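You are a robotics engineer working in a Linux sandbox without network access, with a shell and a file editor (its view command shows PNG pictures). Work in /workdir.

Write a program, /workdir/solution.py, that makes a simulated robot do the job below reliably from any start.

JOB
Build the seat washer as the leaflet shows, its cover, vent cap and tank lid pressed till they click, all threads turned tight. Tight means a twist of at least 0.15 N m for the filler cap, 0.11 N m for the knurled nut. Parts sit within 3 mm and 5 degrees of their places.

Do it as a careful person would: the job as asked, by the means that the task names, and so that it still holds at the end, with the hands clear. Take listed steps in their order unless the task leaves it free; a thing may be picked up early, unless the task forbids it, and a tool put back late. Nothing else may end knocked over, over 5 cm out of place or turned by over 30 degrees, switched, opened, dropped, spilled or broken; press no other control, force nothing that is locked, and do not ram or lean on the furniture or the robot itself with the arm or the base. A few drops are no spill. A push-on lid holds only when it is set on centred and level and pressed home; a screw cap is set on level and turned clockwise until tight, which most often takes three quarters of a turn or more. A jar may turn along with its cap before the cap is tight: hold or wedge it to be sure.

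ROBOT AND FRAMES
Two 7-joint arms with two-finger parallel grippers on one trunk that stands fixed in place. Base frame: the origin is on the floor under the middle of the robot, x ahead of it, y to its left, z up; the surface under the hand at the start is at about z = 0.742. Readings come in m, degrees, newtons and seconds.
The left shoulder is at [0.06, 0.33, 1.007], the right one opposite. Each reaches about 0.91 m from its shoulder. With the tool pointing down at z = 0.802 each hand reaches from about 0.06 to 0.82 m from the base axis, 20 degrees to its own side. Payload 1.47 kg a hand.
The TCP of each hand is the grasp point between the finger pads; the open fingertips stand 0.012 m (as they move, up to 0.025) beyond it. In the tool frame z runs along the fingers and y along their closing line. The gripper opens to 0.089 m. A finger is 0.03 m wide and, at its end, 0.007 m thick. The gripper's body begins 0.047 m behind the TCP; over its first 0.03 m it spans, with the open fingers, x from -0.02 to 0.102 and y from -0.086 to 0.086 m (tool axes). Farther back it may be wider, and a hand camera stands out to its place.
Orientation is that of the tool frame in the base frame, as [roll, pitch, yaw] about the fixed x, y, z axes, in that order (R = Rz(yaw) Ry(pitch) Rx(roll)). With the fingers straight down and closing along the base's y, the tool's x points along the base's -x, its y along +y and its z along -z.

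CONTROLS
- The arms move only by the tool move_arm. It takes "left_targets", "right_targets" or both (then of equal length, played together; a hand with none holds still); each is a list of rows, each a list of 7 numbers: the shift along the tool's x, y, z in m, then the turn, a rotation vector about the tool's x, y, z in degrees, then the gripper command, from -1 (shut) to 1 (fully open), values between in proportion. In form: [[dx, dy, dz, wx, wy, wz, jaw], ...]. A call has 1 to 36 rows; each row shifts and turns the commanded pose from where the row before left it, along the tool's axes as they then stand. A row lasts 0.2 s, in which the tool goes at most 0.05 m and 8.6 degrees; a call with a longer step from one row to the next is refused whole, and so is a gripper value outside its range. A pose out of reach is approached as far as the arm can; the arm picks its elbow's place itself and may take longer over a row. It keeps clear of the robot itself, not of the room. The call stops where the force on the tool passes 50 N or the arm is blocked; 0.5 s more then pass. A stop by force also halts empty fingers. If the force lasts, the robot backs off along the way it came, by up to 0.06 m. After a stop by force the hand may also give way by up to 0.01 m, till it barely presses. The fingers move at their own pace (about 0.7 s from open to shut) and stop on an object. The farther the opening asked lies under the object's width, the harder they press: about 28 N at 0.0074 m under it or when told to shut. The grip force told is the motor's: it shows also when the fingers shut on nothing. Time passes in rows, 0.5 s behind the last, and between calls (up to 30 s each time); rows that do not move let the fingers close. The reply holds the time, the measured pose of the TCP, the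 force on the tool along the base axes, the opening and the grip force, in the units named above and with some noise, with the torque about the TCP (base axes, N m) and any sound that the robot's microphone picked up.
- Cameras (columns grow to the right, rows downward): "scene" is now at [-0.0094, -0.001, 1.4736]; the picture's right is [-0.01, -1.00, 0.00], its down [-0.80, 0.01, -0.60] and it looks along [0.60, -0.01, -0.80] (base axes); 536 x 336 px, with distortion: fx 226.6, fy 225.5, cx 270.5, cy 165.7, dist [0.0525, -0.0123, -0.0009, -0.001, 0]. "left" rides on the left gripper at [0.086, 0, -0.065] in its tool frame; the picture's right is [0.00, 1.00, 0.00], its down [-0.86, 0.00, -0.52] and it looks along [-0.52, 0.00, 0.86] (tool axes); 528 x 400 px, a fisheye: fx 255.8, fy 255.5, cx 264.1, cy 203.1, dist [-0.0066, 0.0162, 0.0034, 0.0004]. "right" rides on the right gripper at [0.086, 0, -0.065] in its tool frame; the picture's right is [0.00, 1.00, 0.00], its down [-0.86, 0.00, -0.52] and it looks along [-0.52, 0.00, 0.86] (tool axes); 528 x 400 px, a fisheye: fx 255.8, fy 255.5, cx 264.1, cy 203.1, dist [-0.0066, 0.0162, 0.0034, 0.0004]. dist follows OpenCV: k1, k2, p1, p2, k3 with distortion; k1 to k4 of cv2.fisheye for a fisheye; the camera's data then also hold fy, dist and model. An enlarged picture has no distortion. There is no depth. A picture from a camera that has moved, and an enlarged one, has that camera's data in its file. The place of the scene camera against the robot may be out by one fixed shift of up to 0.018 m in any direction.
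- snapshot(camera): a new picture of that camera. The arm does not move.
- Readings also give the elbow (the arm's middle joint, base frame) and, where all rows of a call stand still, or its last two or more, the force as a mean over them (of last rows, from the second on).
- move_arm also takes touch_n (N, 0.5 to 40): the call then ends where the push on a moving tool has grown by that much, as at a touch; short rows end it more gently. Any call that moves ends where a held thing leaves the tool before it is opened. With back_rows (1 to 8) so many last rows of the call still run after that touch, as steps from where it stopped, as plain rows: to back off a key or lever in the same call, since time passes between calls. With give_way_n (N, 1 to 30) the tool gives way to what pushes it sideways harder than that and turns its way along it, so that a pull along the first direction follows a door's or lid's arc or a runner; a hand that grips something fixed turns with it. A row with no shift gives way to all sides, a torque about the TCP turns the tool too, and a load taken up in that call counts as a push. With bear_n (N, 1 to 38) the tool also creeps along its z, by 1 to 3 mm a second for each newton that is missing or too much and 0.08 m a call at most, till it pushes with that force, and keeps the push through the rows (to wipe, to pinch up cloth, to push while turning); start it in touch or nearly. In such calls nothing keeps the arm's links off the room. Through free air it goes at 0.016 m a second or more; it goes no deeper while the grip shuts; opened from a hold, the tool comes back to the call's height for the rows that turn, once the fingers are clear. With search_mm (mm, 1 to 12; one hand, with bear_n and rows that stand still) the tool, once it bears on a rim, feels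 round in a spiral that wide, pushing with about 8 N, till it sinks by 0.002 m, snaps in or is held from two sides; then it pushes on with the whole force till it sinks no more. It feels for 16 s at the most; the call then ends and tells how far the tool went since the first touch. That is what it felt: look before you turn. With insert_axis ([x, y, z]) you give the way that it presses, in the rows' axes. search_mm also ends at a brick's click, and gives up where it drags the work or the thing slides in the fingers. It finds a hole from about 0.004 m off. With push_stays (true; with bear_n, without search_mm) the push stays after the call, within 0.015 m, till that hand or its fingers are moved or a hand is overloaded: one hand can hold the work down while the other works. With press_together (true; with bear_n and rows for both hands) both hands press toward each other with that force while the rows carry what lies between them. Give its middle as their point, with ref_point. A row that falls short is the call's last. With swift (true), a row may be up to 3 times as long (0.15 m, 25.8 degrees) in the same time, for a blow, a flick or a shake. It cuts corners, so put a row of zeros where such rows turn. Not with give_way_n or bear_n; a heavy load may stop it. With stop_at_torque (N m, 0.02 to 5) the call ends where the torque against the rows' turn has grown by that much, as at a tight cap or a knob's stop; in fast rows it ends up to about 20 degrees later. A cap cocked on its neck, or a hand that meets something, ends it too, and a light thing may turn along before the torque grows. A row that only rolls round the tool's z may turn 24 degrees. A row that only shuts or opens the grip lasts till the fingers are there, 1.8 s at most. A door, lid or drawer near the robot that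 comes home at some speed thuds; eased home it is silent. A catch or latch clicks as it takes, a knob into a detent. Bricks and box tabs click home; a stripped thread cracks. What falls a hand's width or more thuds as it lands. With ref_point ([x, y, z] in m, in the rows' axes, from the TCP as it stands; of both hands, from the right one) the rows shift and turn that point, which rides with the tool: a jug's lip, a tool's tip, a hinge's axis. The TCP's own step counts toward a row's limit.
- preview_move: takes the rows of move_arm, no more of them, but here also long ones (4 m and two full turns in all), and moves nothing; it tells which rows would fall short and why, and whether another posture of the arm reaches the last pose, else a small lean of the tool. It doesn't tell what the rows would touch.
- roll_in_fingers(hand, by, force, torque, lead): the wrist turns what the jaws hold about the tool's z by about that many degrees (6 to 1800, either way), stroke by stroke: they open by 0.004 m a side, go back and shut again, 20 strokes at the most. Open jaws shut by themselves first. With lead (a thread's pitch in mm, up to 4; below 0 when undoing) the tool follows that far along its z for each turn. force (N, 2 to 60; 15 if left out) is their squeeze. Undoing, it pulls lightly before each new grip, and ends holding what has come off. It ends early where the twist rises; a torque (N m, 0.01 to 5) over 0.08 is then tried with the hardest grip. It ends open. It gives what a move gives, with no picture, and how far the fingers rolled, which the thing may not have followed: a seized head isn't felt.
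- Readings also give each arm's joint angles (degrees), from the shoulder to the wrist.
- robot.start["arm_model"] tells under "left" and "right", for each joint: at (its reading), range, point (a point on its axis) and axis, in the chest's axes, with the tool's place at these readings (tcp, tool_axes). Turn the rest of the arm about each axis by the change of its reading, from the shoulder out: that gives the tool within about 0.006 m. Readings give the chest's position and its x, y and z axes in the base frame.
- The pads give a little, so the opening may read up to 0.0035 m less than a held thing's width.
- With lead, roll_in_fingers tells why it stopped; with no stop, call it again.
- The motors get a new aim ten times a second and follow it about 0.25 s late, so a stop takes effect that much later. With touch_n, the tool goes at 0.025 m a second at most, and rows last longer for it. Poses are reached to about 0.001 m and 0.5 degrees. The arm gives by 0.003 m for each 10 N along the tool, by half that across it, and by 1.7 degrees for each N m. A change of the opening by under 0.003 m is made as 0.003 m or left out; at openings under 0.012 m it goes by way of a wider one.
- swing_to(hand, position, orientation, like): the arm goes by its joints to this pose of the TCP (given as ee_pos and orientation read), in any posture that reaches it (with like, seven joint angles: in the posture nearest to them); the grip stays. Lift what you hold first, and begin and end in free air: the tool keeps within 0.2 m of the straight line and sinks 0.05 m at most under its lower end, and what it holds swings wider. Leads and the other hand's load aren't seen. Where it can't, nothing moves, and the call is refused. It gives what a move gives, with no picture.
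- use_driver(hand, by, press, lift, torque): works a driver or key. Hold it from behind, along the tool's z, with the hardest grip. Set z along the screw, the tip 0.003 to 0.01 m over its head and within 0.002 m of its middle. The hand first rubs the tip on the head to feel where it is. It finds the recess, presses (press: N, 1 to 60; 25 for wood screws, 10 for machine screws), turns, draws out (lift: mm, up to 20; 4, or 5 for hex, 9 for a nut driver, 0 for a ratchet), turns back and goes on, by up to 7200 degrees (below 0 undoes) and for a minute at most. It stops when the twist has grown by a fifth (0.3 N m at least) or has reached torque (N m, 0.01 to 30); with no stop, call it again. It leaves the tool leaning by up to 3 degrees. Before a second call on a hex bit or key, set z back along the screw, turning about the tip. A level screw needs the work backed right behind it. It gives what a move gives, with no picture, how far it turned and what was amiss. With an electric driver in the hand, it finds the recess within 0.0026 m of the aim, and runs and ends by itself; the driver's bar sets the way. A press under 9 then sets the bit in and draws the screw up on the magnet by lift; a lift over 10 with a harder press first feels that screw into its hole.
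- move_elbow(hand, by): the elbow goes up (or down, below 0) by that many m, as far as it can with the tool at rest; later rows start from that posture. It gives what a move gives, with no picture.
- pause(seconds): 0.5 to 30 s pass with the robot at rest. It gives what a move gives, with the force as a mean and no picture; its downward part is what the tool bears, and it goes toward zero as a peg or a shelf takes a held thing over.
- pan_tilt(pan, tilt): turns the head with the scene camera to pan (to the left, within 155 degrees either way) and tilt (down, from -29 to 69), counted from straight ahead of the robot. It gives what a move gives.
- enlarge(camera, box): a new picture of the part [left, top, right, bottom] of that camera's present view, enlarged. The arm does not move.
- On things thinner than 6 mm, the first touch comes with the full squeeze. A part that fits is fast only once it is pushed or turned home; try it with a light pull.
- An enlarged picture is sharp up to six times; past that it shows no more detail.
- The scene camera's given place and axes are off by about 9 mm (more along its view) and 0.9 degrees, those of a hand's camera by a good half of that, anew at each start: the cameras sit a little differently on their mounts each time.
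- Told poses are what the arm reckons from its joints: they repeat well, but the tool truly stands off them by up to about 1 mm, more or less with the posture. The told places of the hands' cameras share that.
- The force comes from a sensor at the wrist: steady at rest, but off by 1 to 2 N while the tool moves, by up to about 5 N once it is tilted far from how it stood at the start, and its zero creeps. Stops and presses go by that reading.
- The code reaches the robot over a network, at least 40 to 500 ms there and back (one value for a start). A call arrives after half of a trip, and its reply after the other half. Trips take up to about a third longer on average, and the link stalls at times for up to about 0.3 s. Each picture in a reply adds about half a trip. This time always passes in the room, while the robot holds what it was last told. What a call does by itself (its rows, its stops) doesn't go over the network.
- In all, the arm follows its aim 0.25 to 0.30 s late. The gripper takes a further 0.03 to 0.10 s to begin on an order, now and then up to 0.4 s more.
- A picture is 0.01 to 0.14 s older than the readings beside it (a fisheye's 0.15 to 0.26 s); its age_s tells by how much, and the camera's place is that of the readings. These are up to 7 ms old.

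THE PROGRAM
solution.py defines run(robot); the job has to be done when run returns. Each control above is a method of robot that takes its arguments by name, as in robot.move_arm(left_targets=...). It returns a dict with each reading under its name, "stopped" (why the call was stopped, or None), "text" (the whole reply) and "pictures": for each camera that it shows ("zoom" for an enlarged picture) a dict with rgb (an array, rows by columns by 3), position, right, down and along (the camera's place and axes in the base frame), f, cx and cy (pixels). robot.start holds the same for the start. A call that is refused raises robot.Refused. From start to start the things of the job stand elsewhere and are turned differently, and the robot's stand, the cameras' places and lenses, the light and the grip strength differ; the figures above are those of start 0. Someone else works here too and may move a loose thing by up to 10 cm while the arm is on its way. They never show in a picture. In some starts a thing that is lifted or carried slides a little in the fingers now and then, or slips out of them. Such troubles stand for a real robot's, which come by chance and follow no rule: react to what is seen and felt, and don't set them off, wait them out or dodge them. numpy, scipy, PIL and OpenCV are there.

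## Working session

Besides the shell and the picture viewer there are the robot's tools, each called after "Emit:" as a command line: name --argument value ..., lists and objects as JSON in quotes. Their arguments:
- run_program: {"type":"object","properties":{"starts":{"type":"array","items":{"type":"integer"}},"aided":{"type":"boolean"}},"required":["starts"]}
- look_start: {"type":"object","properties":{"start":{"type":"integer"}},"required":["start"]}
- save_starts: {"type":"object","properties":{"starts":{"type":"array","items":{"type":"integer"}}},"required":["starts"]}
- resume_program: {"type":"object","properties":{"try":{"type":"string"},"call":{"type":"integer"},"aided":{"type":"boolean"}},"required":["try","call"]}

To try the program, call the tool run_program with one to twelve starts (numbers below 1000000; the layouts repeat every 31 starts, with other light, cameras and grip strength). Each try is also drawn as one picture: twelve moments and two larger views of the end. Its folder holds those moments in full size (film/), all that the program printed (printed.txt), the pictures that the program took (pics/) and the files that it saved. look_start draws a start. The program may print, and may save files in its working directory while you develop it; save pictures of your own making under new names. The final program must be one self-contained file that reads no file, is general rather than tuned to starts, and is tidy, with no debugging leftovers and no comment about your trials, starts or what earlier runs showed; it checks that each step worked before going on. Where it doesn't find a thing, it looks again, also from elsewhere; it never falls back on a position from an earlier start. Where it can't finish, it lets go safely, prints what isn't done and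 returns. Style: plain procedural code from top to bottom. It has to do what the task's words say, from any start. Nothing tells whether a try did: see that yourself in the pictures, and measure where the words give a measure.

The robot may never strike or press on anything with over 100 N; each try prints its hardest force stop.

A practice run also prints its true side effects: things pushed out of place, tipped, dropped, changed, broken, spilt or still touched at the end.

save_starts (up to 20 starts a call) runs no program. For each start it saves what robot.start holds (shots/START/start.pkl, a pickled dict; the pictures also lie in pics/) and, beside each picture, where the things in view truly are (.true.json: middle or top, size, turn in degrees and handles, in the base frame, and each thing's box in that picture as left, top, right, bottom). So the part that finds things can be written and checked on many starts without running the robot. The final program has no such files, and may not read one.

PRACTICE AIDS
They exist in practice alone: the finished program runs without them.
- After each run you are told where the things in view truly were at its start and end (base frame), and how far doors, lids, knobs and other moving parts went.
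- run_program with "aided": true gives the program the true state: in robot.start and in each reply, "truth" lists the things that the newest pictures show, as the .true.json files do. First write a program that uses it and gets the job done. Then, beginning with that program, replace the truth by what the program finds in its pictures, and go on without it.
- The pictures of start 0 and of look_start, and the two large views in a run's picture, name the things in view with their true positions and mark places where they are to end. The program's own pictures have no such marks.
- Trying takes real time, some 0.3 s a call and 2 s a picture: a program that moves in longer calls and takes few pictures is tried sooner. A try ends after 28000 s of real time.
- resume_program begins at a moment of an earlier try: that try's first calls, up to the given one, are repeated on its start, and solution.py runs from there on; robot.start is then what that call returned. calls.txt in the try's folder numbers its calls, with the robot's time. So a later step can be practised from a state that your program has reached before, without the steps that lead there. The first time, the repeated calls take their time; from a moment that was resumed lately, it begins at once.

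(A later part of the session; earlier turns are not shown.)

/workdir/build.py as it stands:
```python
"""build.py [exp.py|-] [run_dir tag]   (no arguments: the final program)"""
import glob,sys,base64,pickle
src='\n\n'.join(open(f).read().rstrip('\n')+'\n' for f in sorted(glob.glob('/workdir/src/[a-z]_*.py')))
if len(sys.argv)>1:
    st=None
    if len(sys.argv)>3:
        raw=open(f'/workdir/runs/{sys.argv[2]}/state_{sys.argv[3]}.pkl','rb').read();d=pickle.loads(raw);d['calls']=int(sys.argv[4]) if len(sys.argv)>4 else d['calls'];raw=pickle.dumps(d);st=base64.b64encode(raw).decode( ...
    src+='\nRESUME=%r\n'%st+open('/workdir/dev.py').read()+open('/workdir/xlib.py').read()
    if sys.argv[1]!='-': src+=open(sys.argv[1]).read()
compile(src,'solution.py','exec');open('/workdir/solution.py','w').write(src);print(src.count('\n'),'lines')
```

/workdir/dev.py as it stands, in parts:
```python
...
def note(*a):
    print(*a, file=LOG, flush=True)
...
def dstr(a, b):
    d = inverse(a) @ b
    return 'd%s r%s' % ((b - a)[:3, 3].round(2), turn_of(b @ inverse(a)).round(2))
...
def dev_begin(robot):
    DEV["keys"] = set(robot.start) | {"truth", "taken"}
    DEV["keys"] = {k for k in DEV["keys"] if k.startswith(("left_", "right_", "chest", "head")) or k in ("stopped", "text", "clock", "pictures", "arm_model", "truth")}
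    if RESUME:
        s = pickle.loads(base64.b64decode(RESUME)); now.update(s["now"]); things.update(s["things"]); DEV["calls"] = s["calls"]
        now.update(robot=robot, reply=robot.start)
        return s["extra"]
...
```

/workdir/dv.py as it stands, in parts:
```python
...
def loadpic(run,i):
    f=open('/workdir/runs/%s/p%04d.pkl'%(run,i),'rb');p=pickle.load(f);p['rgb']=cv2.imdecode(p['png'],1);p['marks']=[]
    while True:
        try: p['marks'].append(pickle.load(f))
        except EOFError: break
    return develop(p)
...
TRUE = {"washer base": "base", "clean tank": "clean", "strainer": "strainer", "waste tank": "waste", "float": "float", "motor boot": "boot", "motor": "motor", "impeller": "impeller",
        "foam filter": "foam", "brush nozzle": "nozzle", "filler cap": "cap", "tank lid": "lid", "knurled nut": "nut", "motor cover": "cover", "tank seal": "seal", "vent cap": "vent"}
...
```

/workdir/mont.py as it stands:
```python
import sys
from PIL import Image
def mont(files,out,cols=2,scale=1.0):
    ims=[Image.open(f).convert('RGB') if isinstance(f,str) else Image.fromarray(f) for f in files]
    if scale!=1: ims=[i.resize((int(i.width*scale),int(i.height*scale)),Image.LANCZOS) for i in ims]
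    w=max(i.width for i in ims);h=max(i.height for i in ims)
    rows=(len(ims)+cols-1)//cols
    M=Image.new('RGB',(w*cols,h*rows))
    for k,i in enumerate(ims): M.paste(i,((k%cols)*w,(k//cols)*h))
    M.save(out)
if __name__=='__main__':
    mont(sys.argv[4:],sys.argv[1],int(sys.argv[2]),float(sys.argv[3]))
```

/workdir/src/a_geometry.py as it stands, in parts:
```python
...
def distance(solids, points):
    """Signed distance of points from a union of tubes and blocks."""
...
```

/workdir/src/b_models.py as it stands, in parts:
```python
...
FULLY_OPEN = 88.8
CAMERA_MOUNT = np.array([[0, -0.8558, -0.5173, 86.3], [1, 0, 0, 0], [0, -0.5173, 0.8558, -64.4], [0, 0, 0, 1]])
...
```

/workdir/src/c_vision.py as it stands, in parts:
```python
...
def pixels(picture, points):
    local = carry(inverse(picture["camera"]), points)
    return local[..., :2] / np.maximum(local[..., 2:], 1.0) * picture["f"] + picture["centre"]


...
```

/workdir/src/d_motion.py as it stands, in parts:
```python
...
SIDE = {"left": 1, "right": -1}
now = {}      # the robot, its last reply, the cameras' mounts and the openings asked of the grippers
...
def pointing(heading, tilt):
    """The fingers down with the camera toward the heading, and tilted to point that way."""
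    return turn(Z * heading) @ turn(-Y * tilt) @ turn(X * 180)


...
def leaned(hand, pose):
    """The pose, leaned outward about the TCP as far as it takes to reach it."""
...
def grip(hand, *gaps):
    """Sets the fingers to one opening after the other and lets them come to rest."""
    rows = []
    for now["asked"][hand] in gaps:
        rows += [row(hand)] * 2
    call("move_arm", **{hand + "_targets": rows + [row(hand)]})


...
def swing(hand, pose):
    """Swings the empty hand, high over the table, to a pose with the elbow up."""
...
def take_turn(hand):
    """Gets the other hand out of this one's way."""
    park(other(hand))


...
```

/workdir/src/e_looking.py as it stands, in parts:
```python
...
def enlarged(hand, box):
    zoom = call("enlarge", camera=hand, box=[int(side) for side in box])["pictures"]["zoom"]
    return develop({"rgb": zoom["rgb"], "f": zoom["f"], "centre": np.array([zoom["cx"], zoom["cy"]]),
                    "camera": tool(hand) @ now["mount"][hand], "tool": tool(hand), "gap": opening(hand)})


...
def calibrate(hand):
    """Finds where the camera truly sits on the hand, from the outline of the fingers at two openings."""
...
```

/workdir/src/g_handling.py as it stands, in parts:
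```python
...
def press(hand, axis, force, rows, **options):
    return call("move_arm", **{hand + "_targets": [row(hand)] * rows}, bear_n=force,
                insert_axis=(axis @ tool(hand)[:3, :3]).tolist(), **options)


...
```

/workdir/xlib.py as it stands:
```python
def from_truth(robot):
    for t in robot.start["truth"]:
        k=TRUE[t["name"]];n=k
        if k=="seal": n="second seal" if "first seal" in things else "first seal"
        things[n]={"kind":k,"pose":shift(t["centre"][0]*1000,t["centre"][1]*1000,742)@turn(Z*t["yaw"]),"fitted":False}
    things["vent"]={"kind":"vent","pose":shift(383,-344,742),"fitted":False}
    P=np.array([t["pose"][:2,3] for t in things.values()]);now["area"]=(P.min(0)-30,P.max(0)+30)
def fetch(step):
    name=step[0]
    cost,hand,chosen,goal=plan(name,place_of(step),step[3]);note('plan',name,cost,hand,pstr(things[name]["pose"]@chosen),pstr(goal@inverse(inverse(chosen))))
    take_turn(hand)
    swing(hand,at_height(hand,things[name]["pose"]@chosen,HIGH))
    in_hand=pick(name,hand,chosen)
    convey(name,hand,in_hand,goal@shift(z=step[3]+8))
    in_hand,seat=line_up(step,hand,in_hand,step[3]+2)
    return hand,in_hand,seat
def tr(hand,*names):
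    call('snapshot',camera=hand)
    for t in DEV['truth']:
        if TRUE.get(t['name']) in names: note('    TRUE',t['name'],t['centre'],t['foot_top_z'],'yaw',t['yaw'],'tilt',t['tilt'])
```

View /workdir/runs/025_start0/film.png

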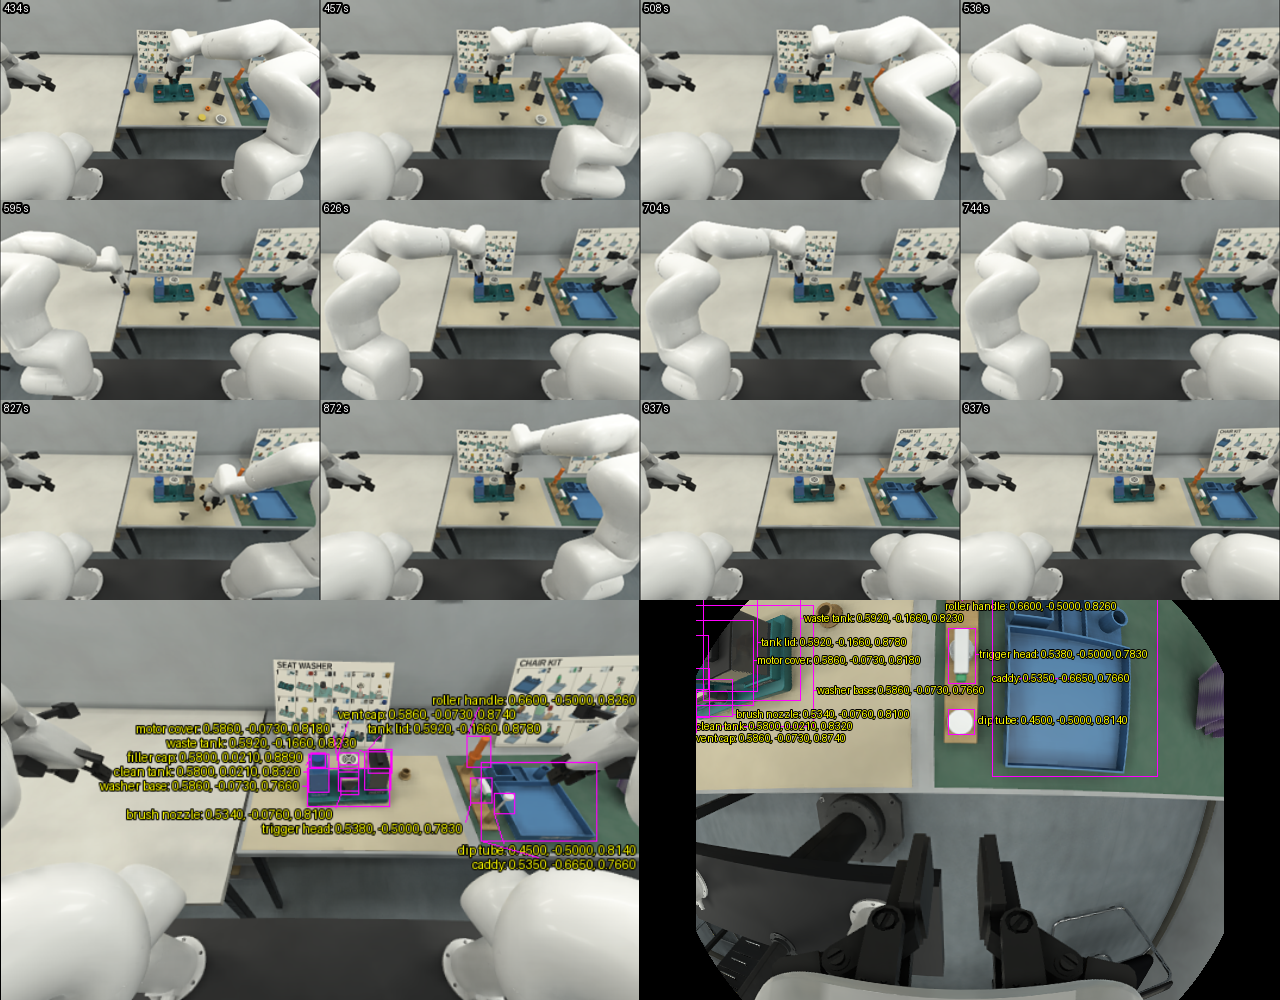

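```bash
cd /workdir
python3 - <<'E'
from dv import *
o=pickle.load(open('runs/009_start1/out.pkl','rb'))
S=[p for p in o if p['tag']=='survey'];print(len(S),S[0]['rgb'].shape,S[0]['f'],[ (p['tool'][0]*1000).round() for p in S])
mont([p['rgb'] for p in S],'v.png',3,0.8)
E
```

```text
6 (528, 528, 3) 300.6 [array([ 392.,  261., 1016.]), array([ 622.,  260., 1016.]), array([ 391., -329., 1017.]), array([ 391.,  -30., 1017.]), array([ 622.,  -30., 1017.]), array([ 622., -330., 1018.])]
```

View /workdir/v.png

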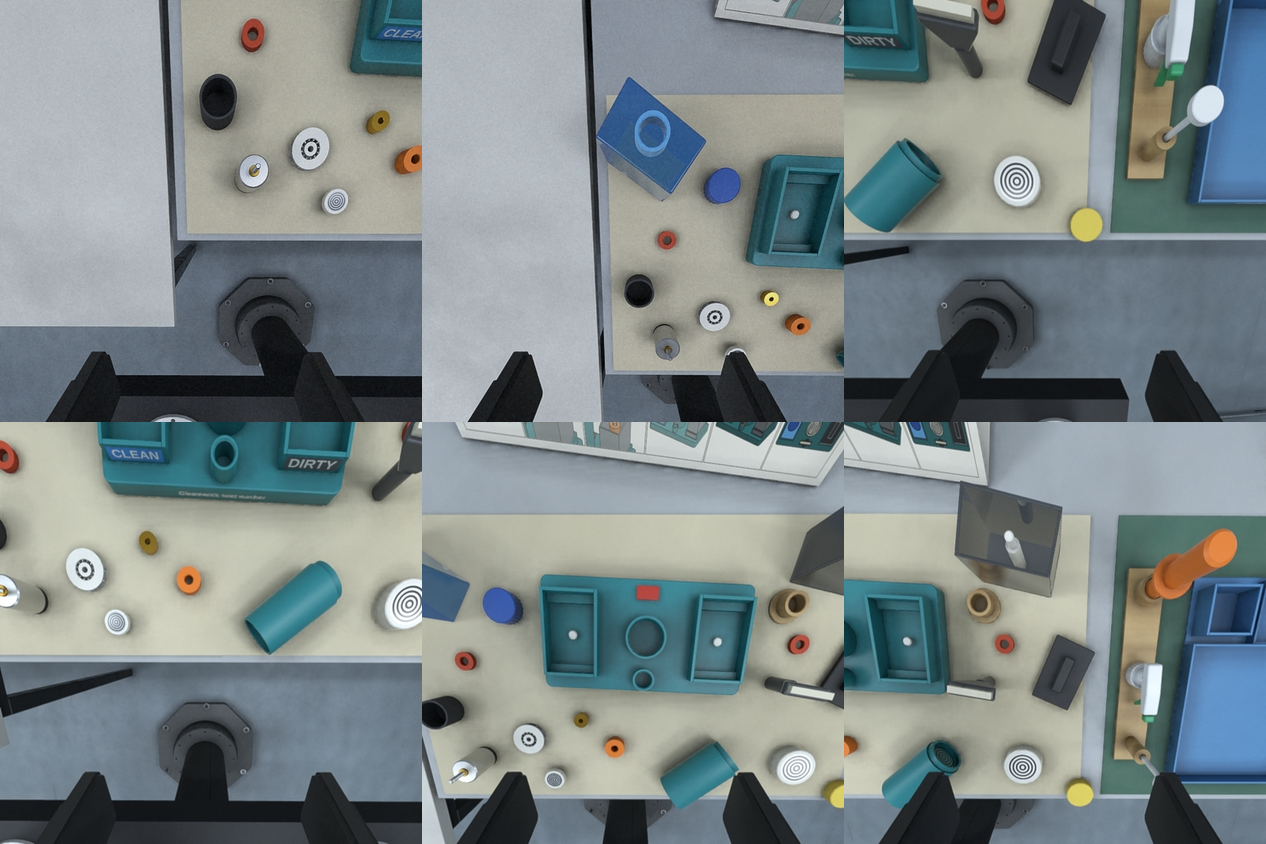

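```bash
cd /workdir; cat > src/e_survey.py <<'E'
# ---------------------------------------------------------------- finding the parts on the table

def overview(x, y):
    """A wide picture from high over a place on the table."""
    hand = "left" if y > 90 else "right"
    pose = pointing(0, 14)
    pose[:3, 3] = (x, y, now["floor"] + 358) - pose[:3, :3] @ CAMERA_MOUNT[:3, 3]
    take_turn(hand)
    now["asked"][hand] = FULLY_OPEN
    swing(hand, leaned(hand, pose))
    grip(hand, FULLY_OPEN)
    return enlarged(hand, (114, 0, 414, 300))
E
cat > x2.py <<'E'
def run(robot):
    dev_begin(robot)
    now.update(robot=robot,reply=robot.start,mount={},asked={h:FULLY_OPEN for h in SIDE},floor=742)
    for h in SIDE:
        calibrate(h);note('mount',h,dstr(CAMERA_MOUNT,now["mount"][h]))
    for x,y in ((520,220),(720,220),(720,-40),(720,-300),(520,-300),(520,-40)): overview(x,y)
    for h in SIDE: grip(h,0,0)
E
python3 build.py x2.py
```

```text
1084 lines
```

Emit:
run_program --starts '[0,1,2,3,4,5,6,7,8,9,10,11]' --aided true

```text
start 0: the program ran to its end; ended at 46 s after 30 calls; force stops 0; side effects: none; picture: runs/026_start0/film.png
truly, at the start (base frame, m): washer base middle [0.586, -0.073, 0.766], turned -87.0 degrees; tank seal middle [0.382, -0.011, 0.746], turned -57.0 degrees; tank seal middle [0.521, 0.136, 0.746], turned -7.0 degrees; clean tank middle [0.648, 0.149, 0.799], turned 78.0 degrees; strainer middle [0.7, 0.02, 0.753], turned -45.0 degrees; waste tank middle [0.664, -0.361, 0.79], turned 71.0 degrees; float middle [0.462, -0.286, 0.751], turned -85.0 degrees; motor boot middle [0.453, 0.106, 0.76], turned 82.0 degrees; motor middle [0.463, -0.093, 0.782], turned 117.0 degrees; impeller middle [0.462, 0.031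, 0.748], turned 106.0 degrees; foam filter middle [0.396, -0.238, 0.751], turned -7.0 degrees; brush nozzle middle [0.39, -0.122, 0.786], turned 82.0 degrees; filler cap middle [0.594, 0.249, 0.754], turned -25.0 degrees; tank lid middle [0.54, -0.373, 0.756], turned -117.0 degrees; knurled nut middle [0.415, 0.21, 0.748], turned 31.0 degrees; motor cover middle [0.458, -0.165, 0.794], turned -95.0 degrees
truly, at the end (base frame, m): washer base middle [0.586, -0.073, 0.766], turned -87.0 degrees; tank seal middle [0.382, -0.011, 0.746], turned -57.0 degrees; tank seal middle [0.521, 0.136, 0.746], turned -7.0 degrees; clean tank middle [0.648, 0.149, 0.799], turned 78.0 degrees; strainer middle [0.7, 0.02, 0.753], turned -45.0 degrees; waste tank middle [0.664, -0.361, 0.79], turned 71.0 degrees; float middle [0.462, -0.286, 0.751], turned -85.0 degrees; motor boot middle [0.453, 0.106, 0.76], turned 82.0 degrees; motor middle [0.463, -0.093, 0.782], turned 117.0 degrees; impeller middle [0.462, 0.031, 0.748], turned 106.0 degrees; foam filter middle [0.396, -0.238, 0.751], turned -7.0 degrees; brush nozzle middle [0.39, -0.122, 0.786], turned 82.0 degrees; filler cap middle [0.594, 0.249, 0.754], turned -25.0 degrees; tank lid middle [0.54, -0.373, 0.756], turned -117.0 degrees; knurled nut middle [0.415, 0.21, 0.748], turned 31.0 degrees; motor cover middle [0.458, -0.165, 0.794], turned -95.0 degrees

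start 1: the program ran to its end; ended at 49 s after 30 calls; force stops 0; side effects: none; picture: runs/026_start1/film.png
truly, at the start (base frame, m): washer base middle [0.703, -0.045, 0.766], turned -93.0 degrees; tank seal middle [0.696, -0.26, 0.746], turned -46.0 degrees; tank seal middle [0.673, 0.212, 0.746], turned -150.0 degrees; clean tank middle [0.774, 0.243, 0.799], turned -34.0 degrees; strainer middle [0.492, 0.095, 0.753], turned -175.0 degrees; waste tank middle [0.794, -0.286, 0.79], turned -12.0 degrees; float middle [0.543, -0.001, 0.751], turned 13.0 degrees; motor boot middle [0.6, 0.252, 0.76], turned -29.0 degrees; motor middle [0.522, 0.21, 0.782], turned -3.0 degrees; impeller middle [0.555, 0.132, 0.748], turned 80.0 degrees; foam filter middle [0.461, -0.373, 0.751], turned 125.0 degrees; brush nozzle middle [0.642, -0.233, 0.786], turned -100.0 degrees; filler cap middle [0.743, 0.143, 0.754], turned -9.0 degrees; tank lid middle [0.655, -0.342, 0.756], turned -114.0 degrees; knurled nut middle [0.586, 0.05, 0.748], turned -87.0 degrees; motor cover middle [0.506, -0.13, 0.771], turned -52.0 degrees
truly, at the end (base frame, m): washer base middle [0.703, -0.045, 0.766], turned -93.0 degrees; tank seal middle [0.696, -0.26, 0.746], turned -46.0 degrees; tank seal middle [0.673, 0.212, 0.746], turned -150.0 degrees; clean tank middle [0.774, 0.243, 0.799], turned -34.0 degrees; strainer middle [0.492, 0.095, 0.753], turned -175.0 degrees; waste tank middle [0.794, -0.286, 0.79], turned -12.0 degrees; float middle [0.543, -0.001, 0.751], turned 13.0 degrees; motor boot middle [0.6, 0.252, 0.76], turned -29.0 degrees; motor middle [0.522, 0.21, 0.782], turned -3.0 degrees; impeller middle [0.555, 0.132, 0.748], turned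 80.0 degrees; foam filter middle [0.461, -0.373, 0.751], turned 125.0 degrees; brush nozzle middle [0.642, -0.233, 0.786], turned -100.0 degrees; filler cap middle [0.743, 0.143, 0.754], turned -9.0 degrees; tank lid middle [0.655, -0.342, 0.756], turned -114.0 degrees; knurled nut middle [0.586, 0.05, 0.748], turned -87.0 degrees; motor cover middle [0.506, -0.13, 0.771], turned -52.0 degrees

start 2: the program ran to its end; ended at 52 s after 30 calls; force stops 0; side effects: none; picture: runs/026_start2/film.png
truly, at the start (base frame, m): washer base middle [0.645, -0.09, 0.766], turned -90.0 degrees; tank seal middle [0.753, -0.149, 0.746], turned -122.0 degrees; tank seal middle [0.507, 0.052, 0.746], turned -47.0 degrees; clean tank middle [0.757, 0.236, 0.799], turned 122.0 degrees; strainer middle [0.443, 0.19, 0.753], turned -23.0 degrees; waste tank middle [0.671, -0.373, 0.79], turned 179.0 degrees; float middle [0.451, -0.39, 0.751], turned -82.0 degrees; motor boot middle [0.59, 0.094, 0.76], turned 91.0 degrees; motor middle [0.552, 0.179, 0.782], turned -123.0 degrees; impeller middle [0.768, -0.014, 0.748], turned 71.0 degrees; foam filter middle [0.512, -0.019, 0.751], turned 7.0 degrees; brush nozzle middle [0.528, -0.121, 0.786], turned -141.0 degrees; filler cap middle [0.7, 0.095, 0.754], turned -113.0 degrees; tank lid middle [0.551, -0.292, 0.756], turned -58.0 degrees; knurled nut middle [0.405, -0.227, 0.748], turned -130.0 degrees; motor cover middle [0.776, -0.292, 0.771], turned 54.0 degrees
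truly, at the end (base frame, m): washer base middle [0.645, -0.09, 0.766], turned -90.0 degrees; tank seal middle [0.753, -0.149, 0.746], turned -122.0 degrees; tank seal middle [0.507, 0.052, 0.746], turned -47.0 degrees; clean tank middle [0.757, 0.236, 0.799], turned 122.0 degrees; strainer middle [0.443, 0.19, 0.753], turned -23.0 degrees; waste tank middle [0.671, -0.373, 0.79], turned 179.0 degrees; float middle [0.451, -0.39, 0.751], turned -82.0 degrees; motor boot middle [0.59, 0.094, 0.76], turned 91.0 degrees; motor middle [0.552, 0.179, 0.782], turned -123.0 degrees; impeller middle [0.768, -0.014, 0.748], turned 71.0 degrees; foam filter middle [0.512, -0.019, 0.751], turned 7.0 degrees; brush nozzle middle [0.528, -0.121, 0.786], turned -141.0 degrees; filler cap middle [0.7, 0.095, 0.754], turned -113.0 degrees; tank lid middle [0.551, -0.292, 0.756], turned -58.0 degrees; knurled nut middle [0.405, -0.227, 0.748], turned -130.0 degrees; motor cover middle [0.776, -0.292, 0.771], turned 54.0 degrees

start 3: the program ran to its end; ended at 40 s after 30 calls; force stops 0; side effects: none; picture: runs/026_start3/film.png
truly, at the start (base frame, m): washer base middle [0.722, -0.151, 0.766], turned -95.0 degrees; tank seal middle [0.642, 0.134, 0.746], turned -84.0 degrees; tank seal middle [0.81, 0.121, 0.746], turned 17.0 degrees; clean tank middle [0.724, 0.127, 0.799], turned -84.0 degrees; strainer middle [0.584, -0.131, 0.753], turned 23.0 degrees; waste tank middle [0.801, -0.376, 0.79], turned -72.0 degrees; float middle [0.45, -0.314, 0.751], turned -61.0 degrees; motor boot middle [0.508, 0.085, 0.76], turned 18.0 degrees; motor middle [0.487, 0.001, 0.782], turned -47.0 degrees; impeller middle [0.492, -0.19, 0.748], turned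 69.0 degrees; foam filter middle [0.542, -0.274, 0.751], turned -167.0 degrees; brush nozzle middle [0.548, -0.377, 0.786], turned -134.0 degrees; filler cap middle [0.788, 0.047, 0.754], turned -26.0 degrees; tank lid middle [0.634, -0.374, 0.756], turned -165.0 degrees; knurled nut middle [0.698, 0.028, 0.748], turned 121.0 degrees; motor cover middle [0.49, -0.098, 0.771], turned 166.0 degrees
truly, at the end (base frame, m): washer base middle [0.722, -0.151, 0.766], turned -95.0 degrees; tank seal middle [0.642, 0.134, 0.746], turned -84.0 degrees; tank seal middle [0.81, 0.121, 0.746], turned 17.0 degrees; clean tank middle [0.724, 0.127, 0.799], turned -84.0 degrees; strainer middle [0.584, -0.131, 0.753], turned 23.0 degrees; waste tank middle [0.801, -0.376, 0.79], turned -72.0 degrees; float middle [0.45, -0.314, 0.751], turned -61.0 degrees; motor boot middle [0.508, 0.085, 0.76], turned 18.0 degrees; motor middle [0.487, 0.001, 0.782], turned -47.0 degrees; impeller middle [0.492, -0.19, 0.748], turned 69.0 degrees; foam filter middle [0.542, -0.274, 0.751], turned -167.0 degrees; brush nozzle middle [0.548, -0.377, 0.786], turned -134.0 degrees; filler cap middle [0.788, 0.047, 0.754], turned -26.0 degrees; tank lid middle [0.634, -0.374, 0.756], turned -165.0 degrees; knurled nut middle [0.698, 0.028, 0.748], turned 121.0 degrees; motor cover middle [0.49, -0.098, 0.771], turned 166.0 degrees

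start 4: the program ran to its end; ended at 50 s after 30 calls; force stops 0; side effects: none; picture: runs/026_start4/film.png
truly, at the start (base frame, m): washer base middle [0.645, -0.04, 0.766], turned -90.0 degrees; tank seal middle [0.755, 0.019, 0.746], turned 50.0 degrees; tank seal middle [0.721, 0.158, 0.746], turned -119.0 degrees; clean tank middle [0.478, 0.302, 0.799], turned -112.0 degrees; strainer middle [0.661, 0.133, 0.753], turned -41.0 degrees; waste tank middle [0.778, -0.291, 0.79], turned -111.0 degrees; float middle [0.59, -0.225, 0.751], turned 144.0 degrees; motor boot middle [0.57, 0.191, 0.76], turned -127.0 degrees; motor middle [0.541, 0.041, 0.782], turned -100.0 degrees; impeller middle [0.478, 0.038, 0.748], turned 166.0 degrees; foam filter middle [0.512, -0.076, 0.751], turned 139.0 degrees; brush nozzle middle [0.757, -0.136, 0.786], turned -107.0 degrees; filler cap middle [0.726, 0.239, 0.754], turned 103.0 degrees; tank lid middle [0.599, -0.305, 0.756], turned -107.0 degrees; knurled nut middle [0.459, 0.16, 0.748], turned -23.0 degrees; motor cover middle [0.477, -0.172, 0.771], turned -165.0 degrees
truly, at the end (base frame, m): washer base middle [0.645, -0.04, 0.766], turned -90.0 degrees; tank seal middle [0.755, 0.019, 0.746], turned 50.0 degrees; tank seal middle [0.721, 0.158, 0.746], turned -119.0 degrees; clean tank middle [0.478, 0.302, 0.799], turned -112.0 degrees; strainer middle [0.661, 0.133, 0.753], turned -41.0 degrees; waste tank middle [0.778, -0.291, 0.79], turned -111.0 degrees; float middle [0.59, -0.225, 0.751], turned 144.0 degrees; motor boot middle [0.57, 0.191, 0.76], turned -127.0 degrees; motor middle [0.541, 0.041, 0.782], turned -100.0 degrees; impeller middle [0.478, 0.038, 0.748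], turned 166.0 degrees; foam filter middle [0.512, -0.076, 0.751], turned 139.0 degrees; brush nozzle middle [0.757, -0.136, 0.786], turned -107.0 degrees; filler cap middle [0.726, 0.239, 0.754], turned 103.0 degrees; tank lid middle [0.599, -0.305, 0.756], turned -107.0 degrees; knurled nut middle [0.459, 0.16, 0.748], turned -23.0 degrees; motor cover middle [0.477, -0.172, 0.771], turned -165.0 degrees

start 5: the program ran to its end; ended at 45 s after 30 calls; force stops 0; side effects: none; picture: runs/026_start5/film.png
truly, at the start (base frame, m): washer base middle [0.688, -0.182, 0.766], turned -4.0 degrees; tank seal middle [0.549, 0.045, 0.746], turned 57.0 degrees; tank seal middle [0.665, 0.199, 0.746], turned 1.0 degrees; clean tank middle [0.618, 0.049, 0.799], turned -4.0 degrees; strainer middle [0.695, 0.012, 0.753], turned -21.0 degrees; waste tank middle [0.809, -0.367, 0.79], turned -177.0 degrees; float middle [0.48, -0.353, 0.751], turned -175.0 degrees; motor boot middle [0.518, 0.121, 0.76], turned 157.0 degrees; motor middle [0.495, 0.007, 0.782], turned -174.0 degrees; impeller middle [0.488, -0.061, 0.748], turned -146.0 degrees; foam filter middle [0.486, -0.142, 0.751], turned -69.0 degrees; brush nozzle middle [0.75, -0.04, 0.786], turned 83.0 degrees; filler cap middle [0.759, 0.098, 0.754], turned -156.0 degrees; tank lid middle [0.664, -0.385, 0.756], turned 11.0 degrees; knurled nut middle [0.754, 0.16, 0.748], turned -29.0 degrees; motor cover middle [0.536, -0.412, 0.771], turned -7.0 degrees
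truly, at the end (base frame, m): washer base middle [0.688, -0.182, 0.766], turned -4.0 degrees; tank seal middle [0.549, 0.045, 0.746], turned 57.0 degrees; tank seal middle [0.665, 0.199, 0.746], turned 1.0 degrees; clean tank middle [0.618, 0.049, 0.799], turned -4.0 degrees; strainer middle [0.695, 0.012, 0.753], turned -21.0 degrees; waste tank middle [0.809, -0.367, 0.79], turned -177.0 degrees; float middle [0.48, -0.353, 0.751], turned -175.0 degrees; motor boot middle [0.518, 0.121, 0.76], turned 157.0 degrees; motor middle [0.495, 0.007, 0.782], turned -174.0 degrees; impeller middle [0.488, -0.061, 0.748], turned -146.0 degrees; foam filter middle [0.486, -0.142, 0.751], turned -69.0 degrees; brush nozzle middle [0.75, -0.04, 0.786], turned 83.0 degrees; filler cap middle [0.759, 0.098, 0.754], turned -156.0 degrees; tank lid middle [0.664, -0.385, 0.756], turned 11.0 degrees; knurled nut middle [0.754, 0.16, 0.748], turned -29.0 degrees; motor cover middle [0.536, -0.412, 0.771], turned -7.0 degrees

start 6: the program ran to its end; ended at 39 s after 30 calls; force stops 0; side effects: none; picture: runs/026_start6/film.png
truly, at the start (base frame, m): washer base middle [0.678, 0.074, 0.766], turned -92.0 degrees; tank seal middle [0.505, 0.205, 0.746], turned -68.0 degrees; tank seal middle [0.621, 0.274, 0.746], turned -178.0 degrees; clean tank middle [0.706, 0.325, 0.799], turned 60.0 degrees; strainer middle [0.545, 0.256, 0.753], turned -97.0 degrees; waste tank middle [0.821, -0.208, 0.79], turned 93.0 degrees; float middle [0.535, 0.07, 0.751], turned -8.0 degrees; motor boot middle [0.507, 0.138, 0.76], turned 111.0 degrees; motor middle [0.517, 0.32, 0.782], turned 86.0 degrees; impeller middle [0.541, 0.384, 0.748], turned -103.0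 degrees; foam filter middle [0.56, -0.063, 0.751], turned 176.0 degrees; brush nozzle middle [0.811, -0.087, 0.786], turned -179.0 degrees; filler cap middle [0.802, 0.234, 0.754], turned -9.0 degrees; tank lid middle [0.667, -0.18, 0.756], turned 167.0 degrees; knurled nut middle [0.493, -0.1, 0.748], turned 122.0 degrees; motor cover middle [0.484, 0.007, 0.771], turned 179.0 degrees
truly, at the end (base frame, m): washer base middle [0.678, 0.074, 0.766], turned -92.0 degrees; tank seal middle [0.505, 0.205, 0.746], turned -68.0 degrees; tank seal middle [0.621, 0.274, 0.746], turned -178.0 degrees; clean tank middle [0.706, 0.325, 0.799], turned 60.0 degrees; strainer middle [0.545, 0.256, 0.753], turned -97.0 degrees; waste tank middle [0.821, -0.208, 0.79], turned 93.0 degrees; float middle [0.535, 0.07, 0.751], turned -8.0 degrees; motor boot middle [0.507, 0.138, 0.76], turned 111.0 degrees; motor middle [0.517, 0.32, 0.782], turned 86.0 degrees; impeller middle [0.541, 0.384, 0.748], turned -103.0 degrees; foam filter middle [0.56, -0.063, 0.751], turned 176.0 degrees; brush nozzle middle [0.811, -0.087, 0.786], turned -179.0 degrees; filler cap middle [0.802, 0.234, 0.754], turned -9.0 degrees; tank lid middle [0.667, -0.18, 0.756], turned 167.0 degrees; knurled nut middle [0.493, -0.1, 0.748], turned 122.0 degrees; motor cover middle [0.484, 0.007, 0.771], turned 179.0 degrees

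start 7: the program ran to its end; ended at 52 s after 30 calls; force stops 0; side effects: none; picture: runs/026_start7/film.png
truly, at the start (base frame, m): washer base middle [0.713, -0.087, 0.766], turned -92.0 degrees; tank seal middle [0.458, 0.179, 0.746], turned -38.0 degrees; tank seal middle [0.491, -0.047, 0.746], turned -127.0 degrees; clean tank middle [0.732, 0.108, 0.799], turned -97.0 degrees; strainer middle [0.531, 0.167, 0.753], turned 82.0 degrees; waste tank middle [0.805, -0.365, 0.79], turned 87.0 degrees; float middle [0.673, -0.286, 0.751], turned -151.0 degrees; motor boot middle [0.569, -0.072, 0.76], turned -132.0 degrees; motor middle [0.59, 0.161, 0.782], turned -19.0 degrees; impeller middle [0.496, -0.234, 0.748], turned -105.0 degrees; foam filter middle [0.574, -0.216, 0.751], turned -10.0 degrees; brush nozzle middle [0.812, -0.28, 0.786], turned -109.0 degrees; filler cap middle [0.824, 0.096, 0.754], turned 78.0 degrees; tank lid middle [0.668, -0.373, 0.756], turned -87.0 degrees; knurled nut middle [0.505, -0.134, 0.748], turned 2.0 degrees; motor cover middle [0.551, 0.029, 0.771], turned 25.0 degrees
truly, at the end (base frame, m): washer base middle [0.713, -0.087, 0.766], turned -92.0 degrees; tank seal middle [0.458, 0.179, 0.746], turned -38.0 degrees; tank seal middle [0.491, -0.047, 0.746], turned -127.0 degrees; clean tank middle [0.732, 0.108, 0.799], turned -97.0 degrees; strainer middle [0.531, 0.167, 0.753], turned 82.0 degrees; waste tank middle [0.805, -0.365, 0.79], turned 87.0 degrees; float middle [0.673, -0.286, 0.751], turned -151.0 degrees; motor boot middle [0.569, -0.072, 0.76], turned -132.0 degrees; motor middle [0.59, 0.161, 0.782], turned -19.0 degrees; impeller middle [0.496, -0.234, 0.748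], turned -105.0 degrees; foam filter middle [0.574, -0.216, 0.751], turned -10.0 degrees; brush nozzle middle [0.812, -0.28, 0.786], turned -109.0 degrees; filler cap middle [0.824, 0.096, 0.754], turned 78.0 degrees; tank lid middle [0.668, -0.373, 0.756], turned -87.0 degrees; knurled nut middle [0.505, -0.134, 0.748], turned 2.0 degrees; motor cover middle [0.551, 0.029, 0.771], turned 25.0 degrees

start 8: the program ran to its end; ended at 46 s after 30 calls; force stops 0; side effects: none; picture: runs/026_start8/film.png
truly, at the start (base frame, m): washer base middle [0.612, -0.136, 0.766], turned -88.0 degrees; tank seal middle [0.434, -0.034, 0.746], turned 165.0 degrees; tank seal middle [0.424, 0.171, 0.746], turned -108.0 degrees; clean tank middle [0.669, 0.136, 0.799], turned 91.0 degrees; strainer middle [0.444, 0.054, 0.753], turned -62.0 degrees; waste tank middle [0.711, -0.4, 0.79], turned 79.0 degrees; float middle [0.725, -0.156, 0.751], turned 115.0 degrees; motor boot middle [0.494, -0.213, 0.76], turned -100.0 degrees; motor middle [0.49, 0.133, 0.782], turned 23.0 degrees; impeller middle [0.496, -0.131, 0.748], turned -95.0 degrees; foam filter middle [0.413, -0.245, 0.751], turned 15.0 degrees; brush nozzle middle [0.645, -0.335, 0.791], turned 0.0 degrees; filler cap middle [0.663, 0.044, 0.754], turned -96.0 degrees; tank lid middle [0.554, -0.416, 0.756], turned 100.0 degrees; knurled nut middle [0.464, -0.322, 0.748], turned -179.0 degrees; motor cover middle [0.365, 0.022, 0.771], turned 88.0 degrees
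truly, at the end (base frame, m): washer base middle [0.612, -0.136, 0.766], turned -88.0 degrees; tank seal middle [0.434, -0.034, 0.746], turned 165.0 degrees; tank seal middle [0.424, 0.171, 0.746], turned -108.0 degrees; clean tank middle [0.669, 0.136, 0.799], turned 91.0 degrees; strainer middle [0.444, 0.054, 0.753], turned -62.0 degrees; waste tank middle [0.711, -0.4, 0.79], turned 79.0 degrees; float middle [0.725, -0.156, 0.751], turned 115.0 degrees; motor boot middle [0.494, -0.213, 0.76], turned -100.0 degrees; motor middle [0.49, 0.133, 0.782], turned 23.0 degrees; impeller middle [0.496, -0.131, 0.748], turned -95.0 degrees; foam filter middle [0.413, -0.245, 0.751], turned 15.0 degrees; brush nozzle middle [0.645, -0.335, 0.791], turned 0.0 degrees; filler cap middle [0.663, 0.044, 0.754], turned -96.0 degrees; tank lid middle [0.554, -0.416, 0.756], turned 100.0 degrees; knurled nut middle [0.464, -0.322, 0.748], turned -179.0 degrees; motor cover middle [0.365, 0.022, 0.771], turned 88.0 degrees

start 9: the program ran to its end; ended at 47 s after 30 calls; force stops 0; side effects: none; picture: runs/026_start9/film.png
truly, at the start (base frame, m): washer base middle [0.683, 0.057, 0.766], turned -89.0 degrees; tank seal middle [0.763, 0.334, 0.746], turned -25.0 degrees; tank seal middle [0.469, 0.214, 0.746], turned -154.0 degrees; clean tank middle [0.678, 0.329, 0.799], turned -83.0 degrees; strainer middle [0.796, 0.204, 0.753], turned 27.0 degrees; waste tank middle [0.74, -0.205, 0.79], turned 180.0 degrees; float middle [0.494, -0.133, 0.751], turned 13.0 degrees; motor boot middle [0.491, 0.083, 0.76], turned 174.0 degrees; motor middle [0.589, 0.343, 0.782], turned -83.0 degrees; impeller middle [0.816, 0.012, 0.748], turned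 99.0 degrees; foam filter middle [0.57, -0.124, 0.751], turned -106.0 degrees; brush nozzle middle [0.807, -0.129, 0.786], turned -67.0 degrees; filler cap middle [0.659, 0.248, 0.754], turned 44.0 degrees; tank lid middle [0.645, -0.261, 0.756], turned 12.0 degrees; knurled nut middle [0.571, 0.177, 0.748], turned 34.0 degrees; motor cover middle [0.524, -0.009, 0.771], turned -15.0 degrees
truly, at the end (base frame, m): washer base middle [0.683, 0.057, 0.766], turned -89.0 degrees; tank seal middle [0.763, 0.334, 0.746], turned -25.0 degrees; tank seal middle [0.469, 0.214, 0.746], turned -154.0 degrees; clean tank middle [0.678, 0.329, 0.799], turned -83.0 degrees; strainer middle [0.796, 0.204, 0.753], turned 27.0 degrees; waste tank middle [0.74, -0.205, 0.79], turned 180.0 degrees; float middle [0.494, -0.133, 0.751], turned 13.0 degrees; motor boot middle [0.491, 0.083, 0.76], turned 174.0 degrees; motor middle [0.589, 0.343, 0.782], turned -83.0 degrees; impeller middle [0.816, 0.012, 0.748], turned 99.0 degrees; foam filter middle [0.57, -0.124, 0.751], turned -106.0 degrees; brush nozzle middle [0.807, -0.129, 0.786], turned -67.0 degrees; filler cap middle [0.659, 0.248, 0.754], turned 44.0 degrees; tank lid middle [0.645, -0.261, 0.756], turned 12.0 degrees; knurled nut middle [0.571, 0.177, 0.748], turned 34.0 degrees; motor cover middle [0.524, -0.009, 0.771], turned -15.0 degrees

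start 10: the program ran to its end; ended at 52 s after 30 calls; force stops 0; side effects: none; picture: runs/026_start10/film.png
truly, at the start (base frame, m): washer base middle [0.579, -0.074, 0.766], turned -89.0 degrees; tank seal middle [0.512, 0.181, 0.746], turned -40.0 degrees; tank seal middle [0.58, 0.214, 0.746], turned 66.0 degrees; clean tank middle [0.694, 0.227, 0.799], turned 59.0 degrees; strainer middle [0.519, 0.113, 0.753], turned -164.0 degrees; waste tank middle [0.703, -0.366, 0.79], turned 95.0 degrees; float middle [0.438, -0.23, 0.751], turned -24.0 degrees; motor boot middle [0.434, 0.179, 0.76], turned -20.0 degrees; motor middle [0.702, -0.021, 0.782], turned -161.0 degrees; impeller middle [0.426, 0.047, 0.748], turned -17.0 degrees; foam filter middle [0.711, -0.274, 0.751], turned 90.0 degrees; brush nozzle middle [0.435, -0.295, 0.786], turned -34.0 degrees; filler cap middle [0.634, 0.113, 0.754], turned -147.0 degrees; tank lid middle [0.546, -0.368, 0.756], turned -90.0 degrees; knurled nut middle [0.369, -0.21, 0.748], turned 8.0 degrees; motor cover middle [0.426, -0.095, 0.794], turned -94.0 degrees
truly, at the end (base frame, m): washer base middle [0.579, -0.074, 0.766], turned -89.0 degrees; tank seal middle [0.512, 0.181, 0.746], turned -40.0 degrees; tank seal middle [0.58, 0.214, 0.746], turned 66.0 degrees; clean tank middle [0.694, 0.227, 0.799], turned 59.0 degrees; strainer middle [0.519, 0.113, 0.753], turned -164.0 degrees; waste tank middle [0.703, -0.366, 0.79], turned 95.0 degrees; float middle [0.438, -0.23, 0.751], turned -24.0 degrees; motor boot middle [0.434, 0.179, 0.76], turned -20.0 degrees; motor middle [0.702, -0.021, 0.782], turned -161.0 degrees; impeller middle [0.426, 0.047, 0.748], turned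 -17.0 degrees; foam filter middle [0.711, -0.274, 0.751], turned 90.0 degrees; brush nozzle middle [0.435, -0.295, 0.786], turned -34.0 degrees; filler cap middle [0.634, 0.113, 0.754], turned -147.0 degrees; tank lid middle [0.546, -0.368, 0.756], turned -90.0 degrees; knurled nut middle [0.369, -0.21, 0.748], turned 8.0 degrees; motor cover middle [0.426, -0.095, 0.794], turned -94.0 degrees

start 11: the program ran to its end; ended at 45 s after 30 calls; force stops 0; side effects: none; picture: runs/026_start11/film.png
truly, at the start (base frame, m): washer base middle [0.648, 0.03, 0.766], turned -89.0 degrees; tank seal middle [0.768, 0.115, 0.746], turned -62.0 degrees; tank seal middle [0.441, 0.251, 0.746], turned 180.0 degrees; clean tank middle [0.732, 0.243, 0.799], turned -97.0 degrees; strainer middle [0.67, 0.331, 0.753], turned 131.0 degrees; waste tank middle [0.739, -0.266, 0.79], turned -37.0 degrees; float middle [0.436, -0.077, 0.751], turned -70.0 degrees; motor boot middle [0.603, 0.245, 0.76], turned -111.0 degrees; motor middle [0.431, 0.303, 0.782], turned -105.0 degrees; impeller middle [0.522, 0.084, 0.748], turned 130.0 degrees; foam filter middle [0.517, -0.214, 0.751], turned -99.0 degrees; brush nozzle middle [0.439, -0.138, 0.786], turned -140.0 degrees; filler cap middle [0.52, 0.163, 0.754], turned -160.0 degrees; tank lid middle [0.561, -0.326, 0.756], turned 101.0 degrees; knurled nut middle [0.514, -0.066, 0.748], turned -167.0 degrees; motor cover middle [0.424, 0.14, 0.771], turned -108.0 degrees
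truly, at the end (base frame, m): washer base middle [0.648, 0.03, 0.766], turned -89.0 degrees; tank seal middle [0.768, 0.115, 0.746], turned -62.0 degrees; tank seal middle [0.441, 0.251, 0.746], turned 180.0 degrees; clean tank middle [0.732, 0.243, 0.799], turned -97.0 degrees; strainer middle [0.67, 0.331, 0.753], turned 131.0 degrees; waste tank middle [0.739, -0.266, 0.79], turned -37.0 degrees; float middle [0.436, -0.077, 0.751], turned -70.0 degrees; motor boot middle [0.603, 0.245, 0.76], turned -111.0 degrees; motor middle [0.431, 0.303, 0.782], turned -105.0 degrees; impeller middle [0.522, 0.084, 0.748], turned 130.0 degrees; foam filter middle [0.517, -0.214, 0.751], turned -99.0 degrees; brush nozzle middle [0.439, -0.138, 0.786], turned -140.0 degrees; filler cap middle [0.52, 0.163, 0.754], turned -160.0 degrees; tank lid middle [0.561, -0.326, 0.756], turned 101.0 degrees; knurled nut middle [0.514, -0.066, 0.748], turned -167.0 degrees; motor cover middle [0.424, 0.14, 0.771], turned -108.0 degrees
```

```bash
cd /workdir
grep -h "mount" runs/026_start*/log.txt | head -8; for s in 0 1 2 3 4 5 6 7 8 9 10 11; do tail -2 runs/026_start$s/log.txt | awk '{printf "%s ", $NF}' ; done; echo
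cat >> dv.py <<'E'
import os
def surveypics(run):
    ids=sorted(int(f[1:5]) for f in os.listdir('/workdir/runs/'+run) if f[0]=='p' and f.endswith('.pkl'))
    P=[loadpic(run,i) for i in ids[4:10]];T={}
    for p in P:
        for t in p['truth']:
            if t['name'] in TRUE: T[(t['name'],tuple(t['centre']))]=t
    return P,list(T.values())
E
python3 - <<'E'
exec(open('dv.py').read())
P,T=surveypics('026_start8')
ims=[]
for p in P[2:5]:
    c=pixels(p,np.array([645,-335,780.])).astype(int);im=np.pad(p['rgb'],((90,90),(90,90),(0,0)))[c[1]:c[1]+180,c[0]:c[0]+180];ims.append(im)
P,T=surveypics('026_start3');print(len(T))
for p in P[2:5]:
    ims.append(cv2.resize(p['rgb'],(180,180),interpolation=cv2.INTER_AREA))
mont(ims,'v.png',3,2)
E
```

```text
mount left d[ 1.01  1.65 -6.11] r[-0.41  0.03 -0.23]
mount right d[-0.31  2.94 -0.15] r[ 0.63 -0.52 -0.32]
mount left d[ 5.79  2.66 -4.4 ] r[ 0.32 -0.48  0.04]
mount right d[-0.11  1.74  1.19] r[ 0.18 -0.56 -0.  ]
mount left d[-0.31 -2.2   3.92] r[ 0.44 -0.36 -0.15]
mount right d[-3.49 -1.15 -1.88] r[ 0.05 -0.21 -0.29]
mount left d[ 0.98 -4.13 -0.23] r[ 0.13 -1.18  0.09]
mount right d[-3.57 -5.21  3.99] r[-0.02 -0.23  0.06]
22.5 19.9 19.7 19.4 20.5 22.5 23.1 22.3 20.6 20.5 22.8 22.5 23.2 22.7 22.2 20.0 20.2 22.4 20.1 22.9 21.8 20.8 22.9 22.9 
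16
```

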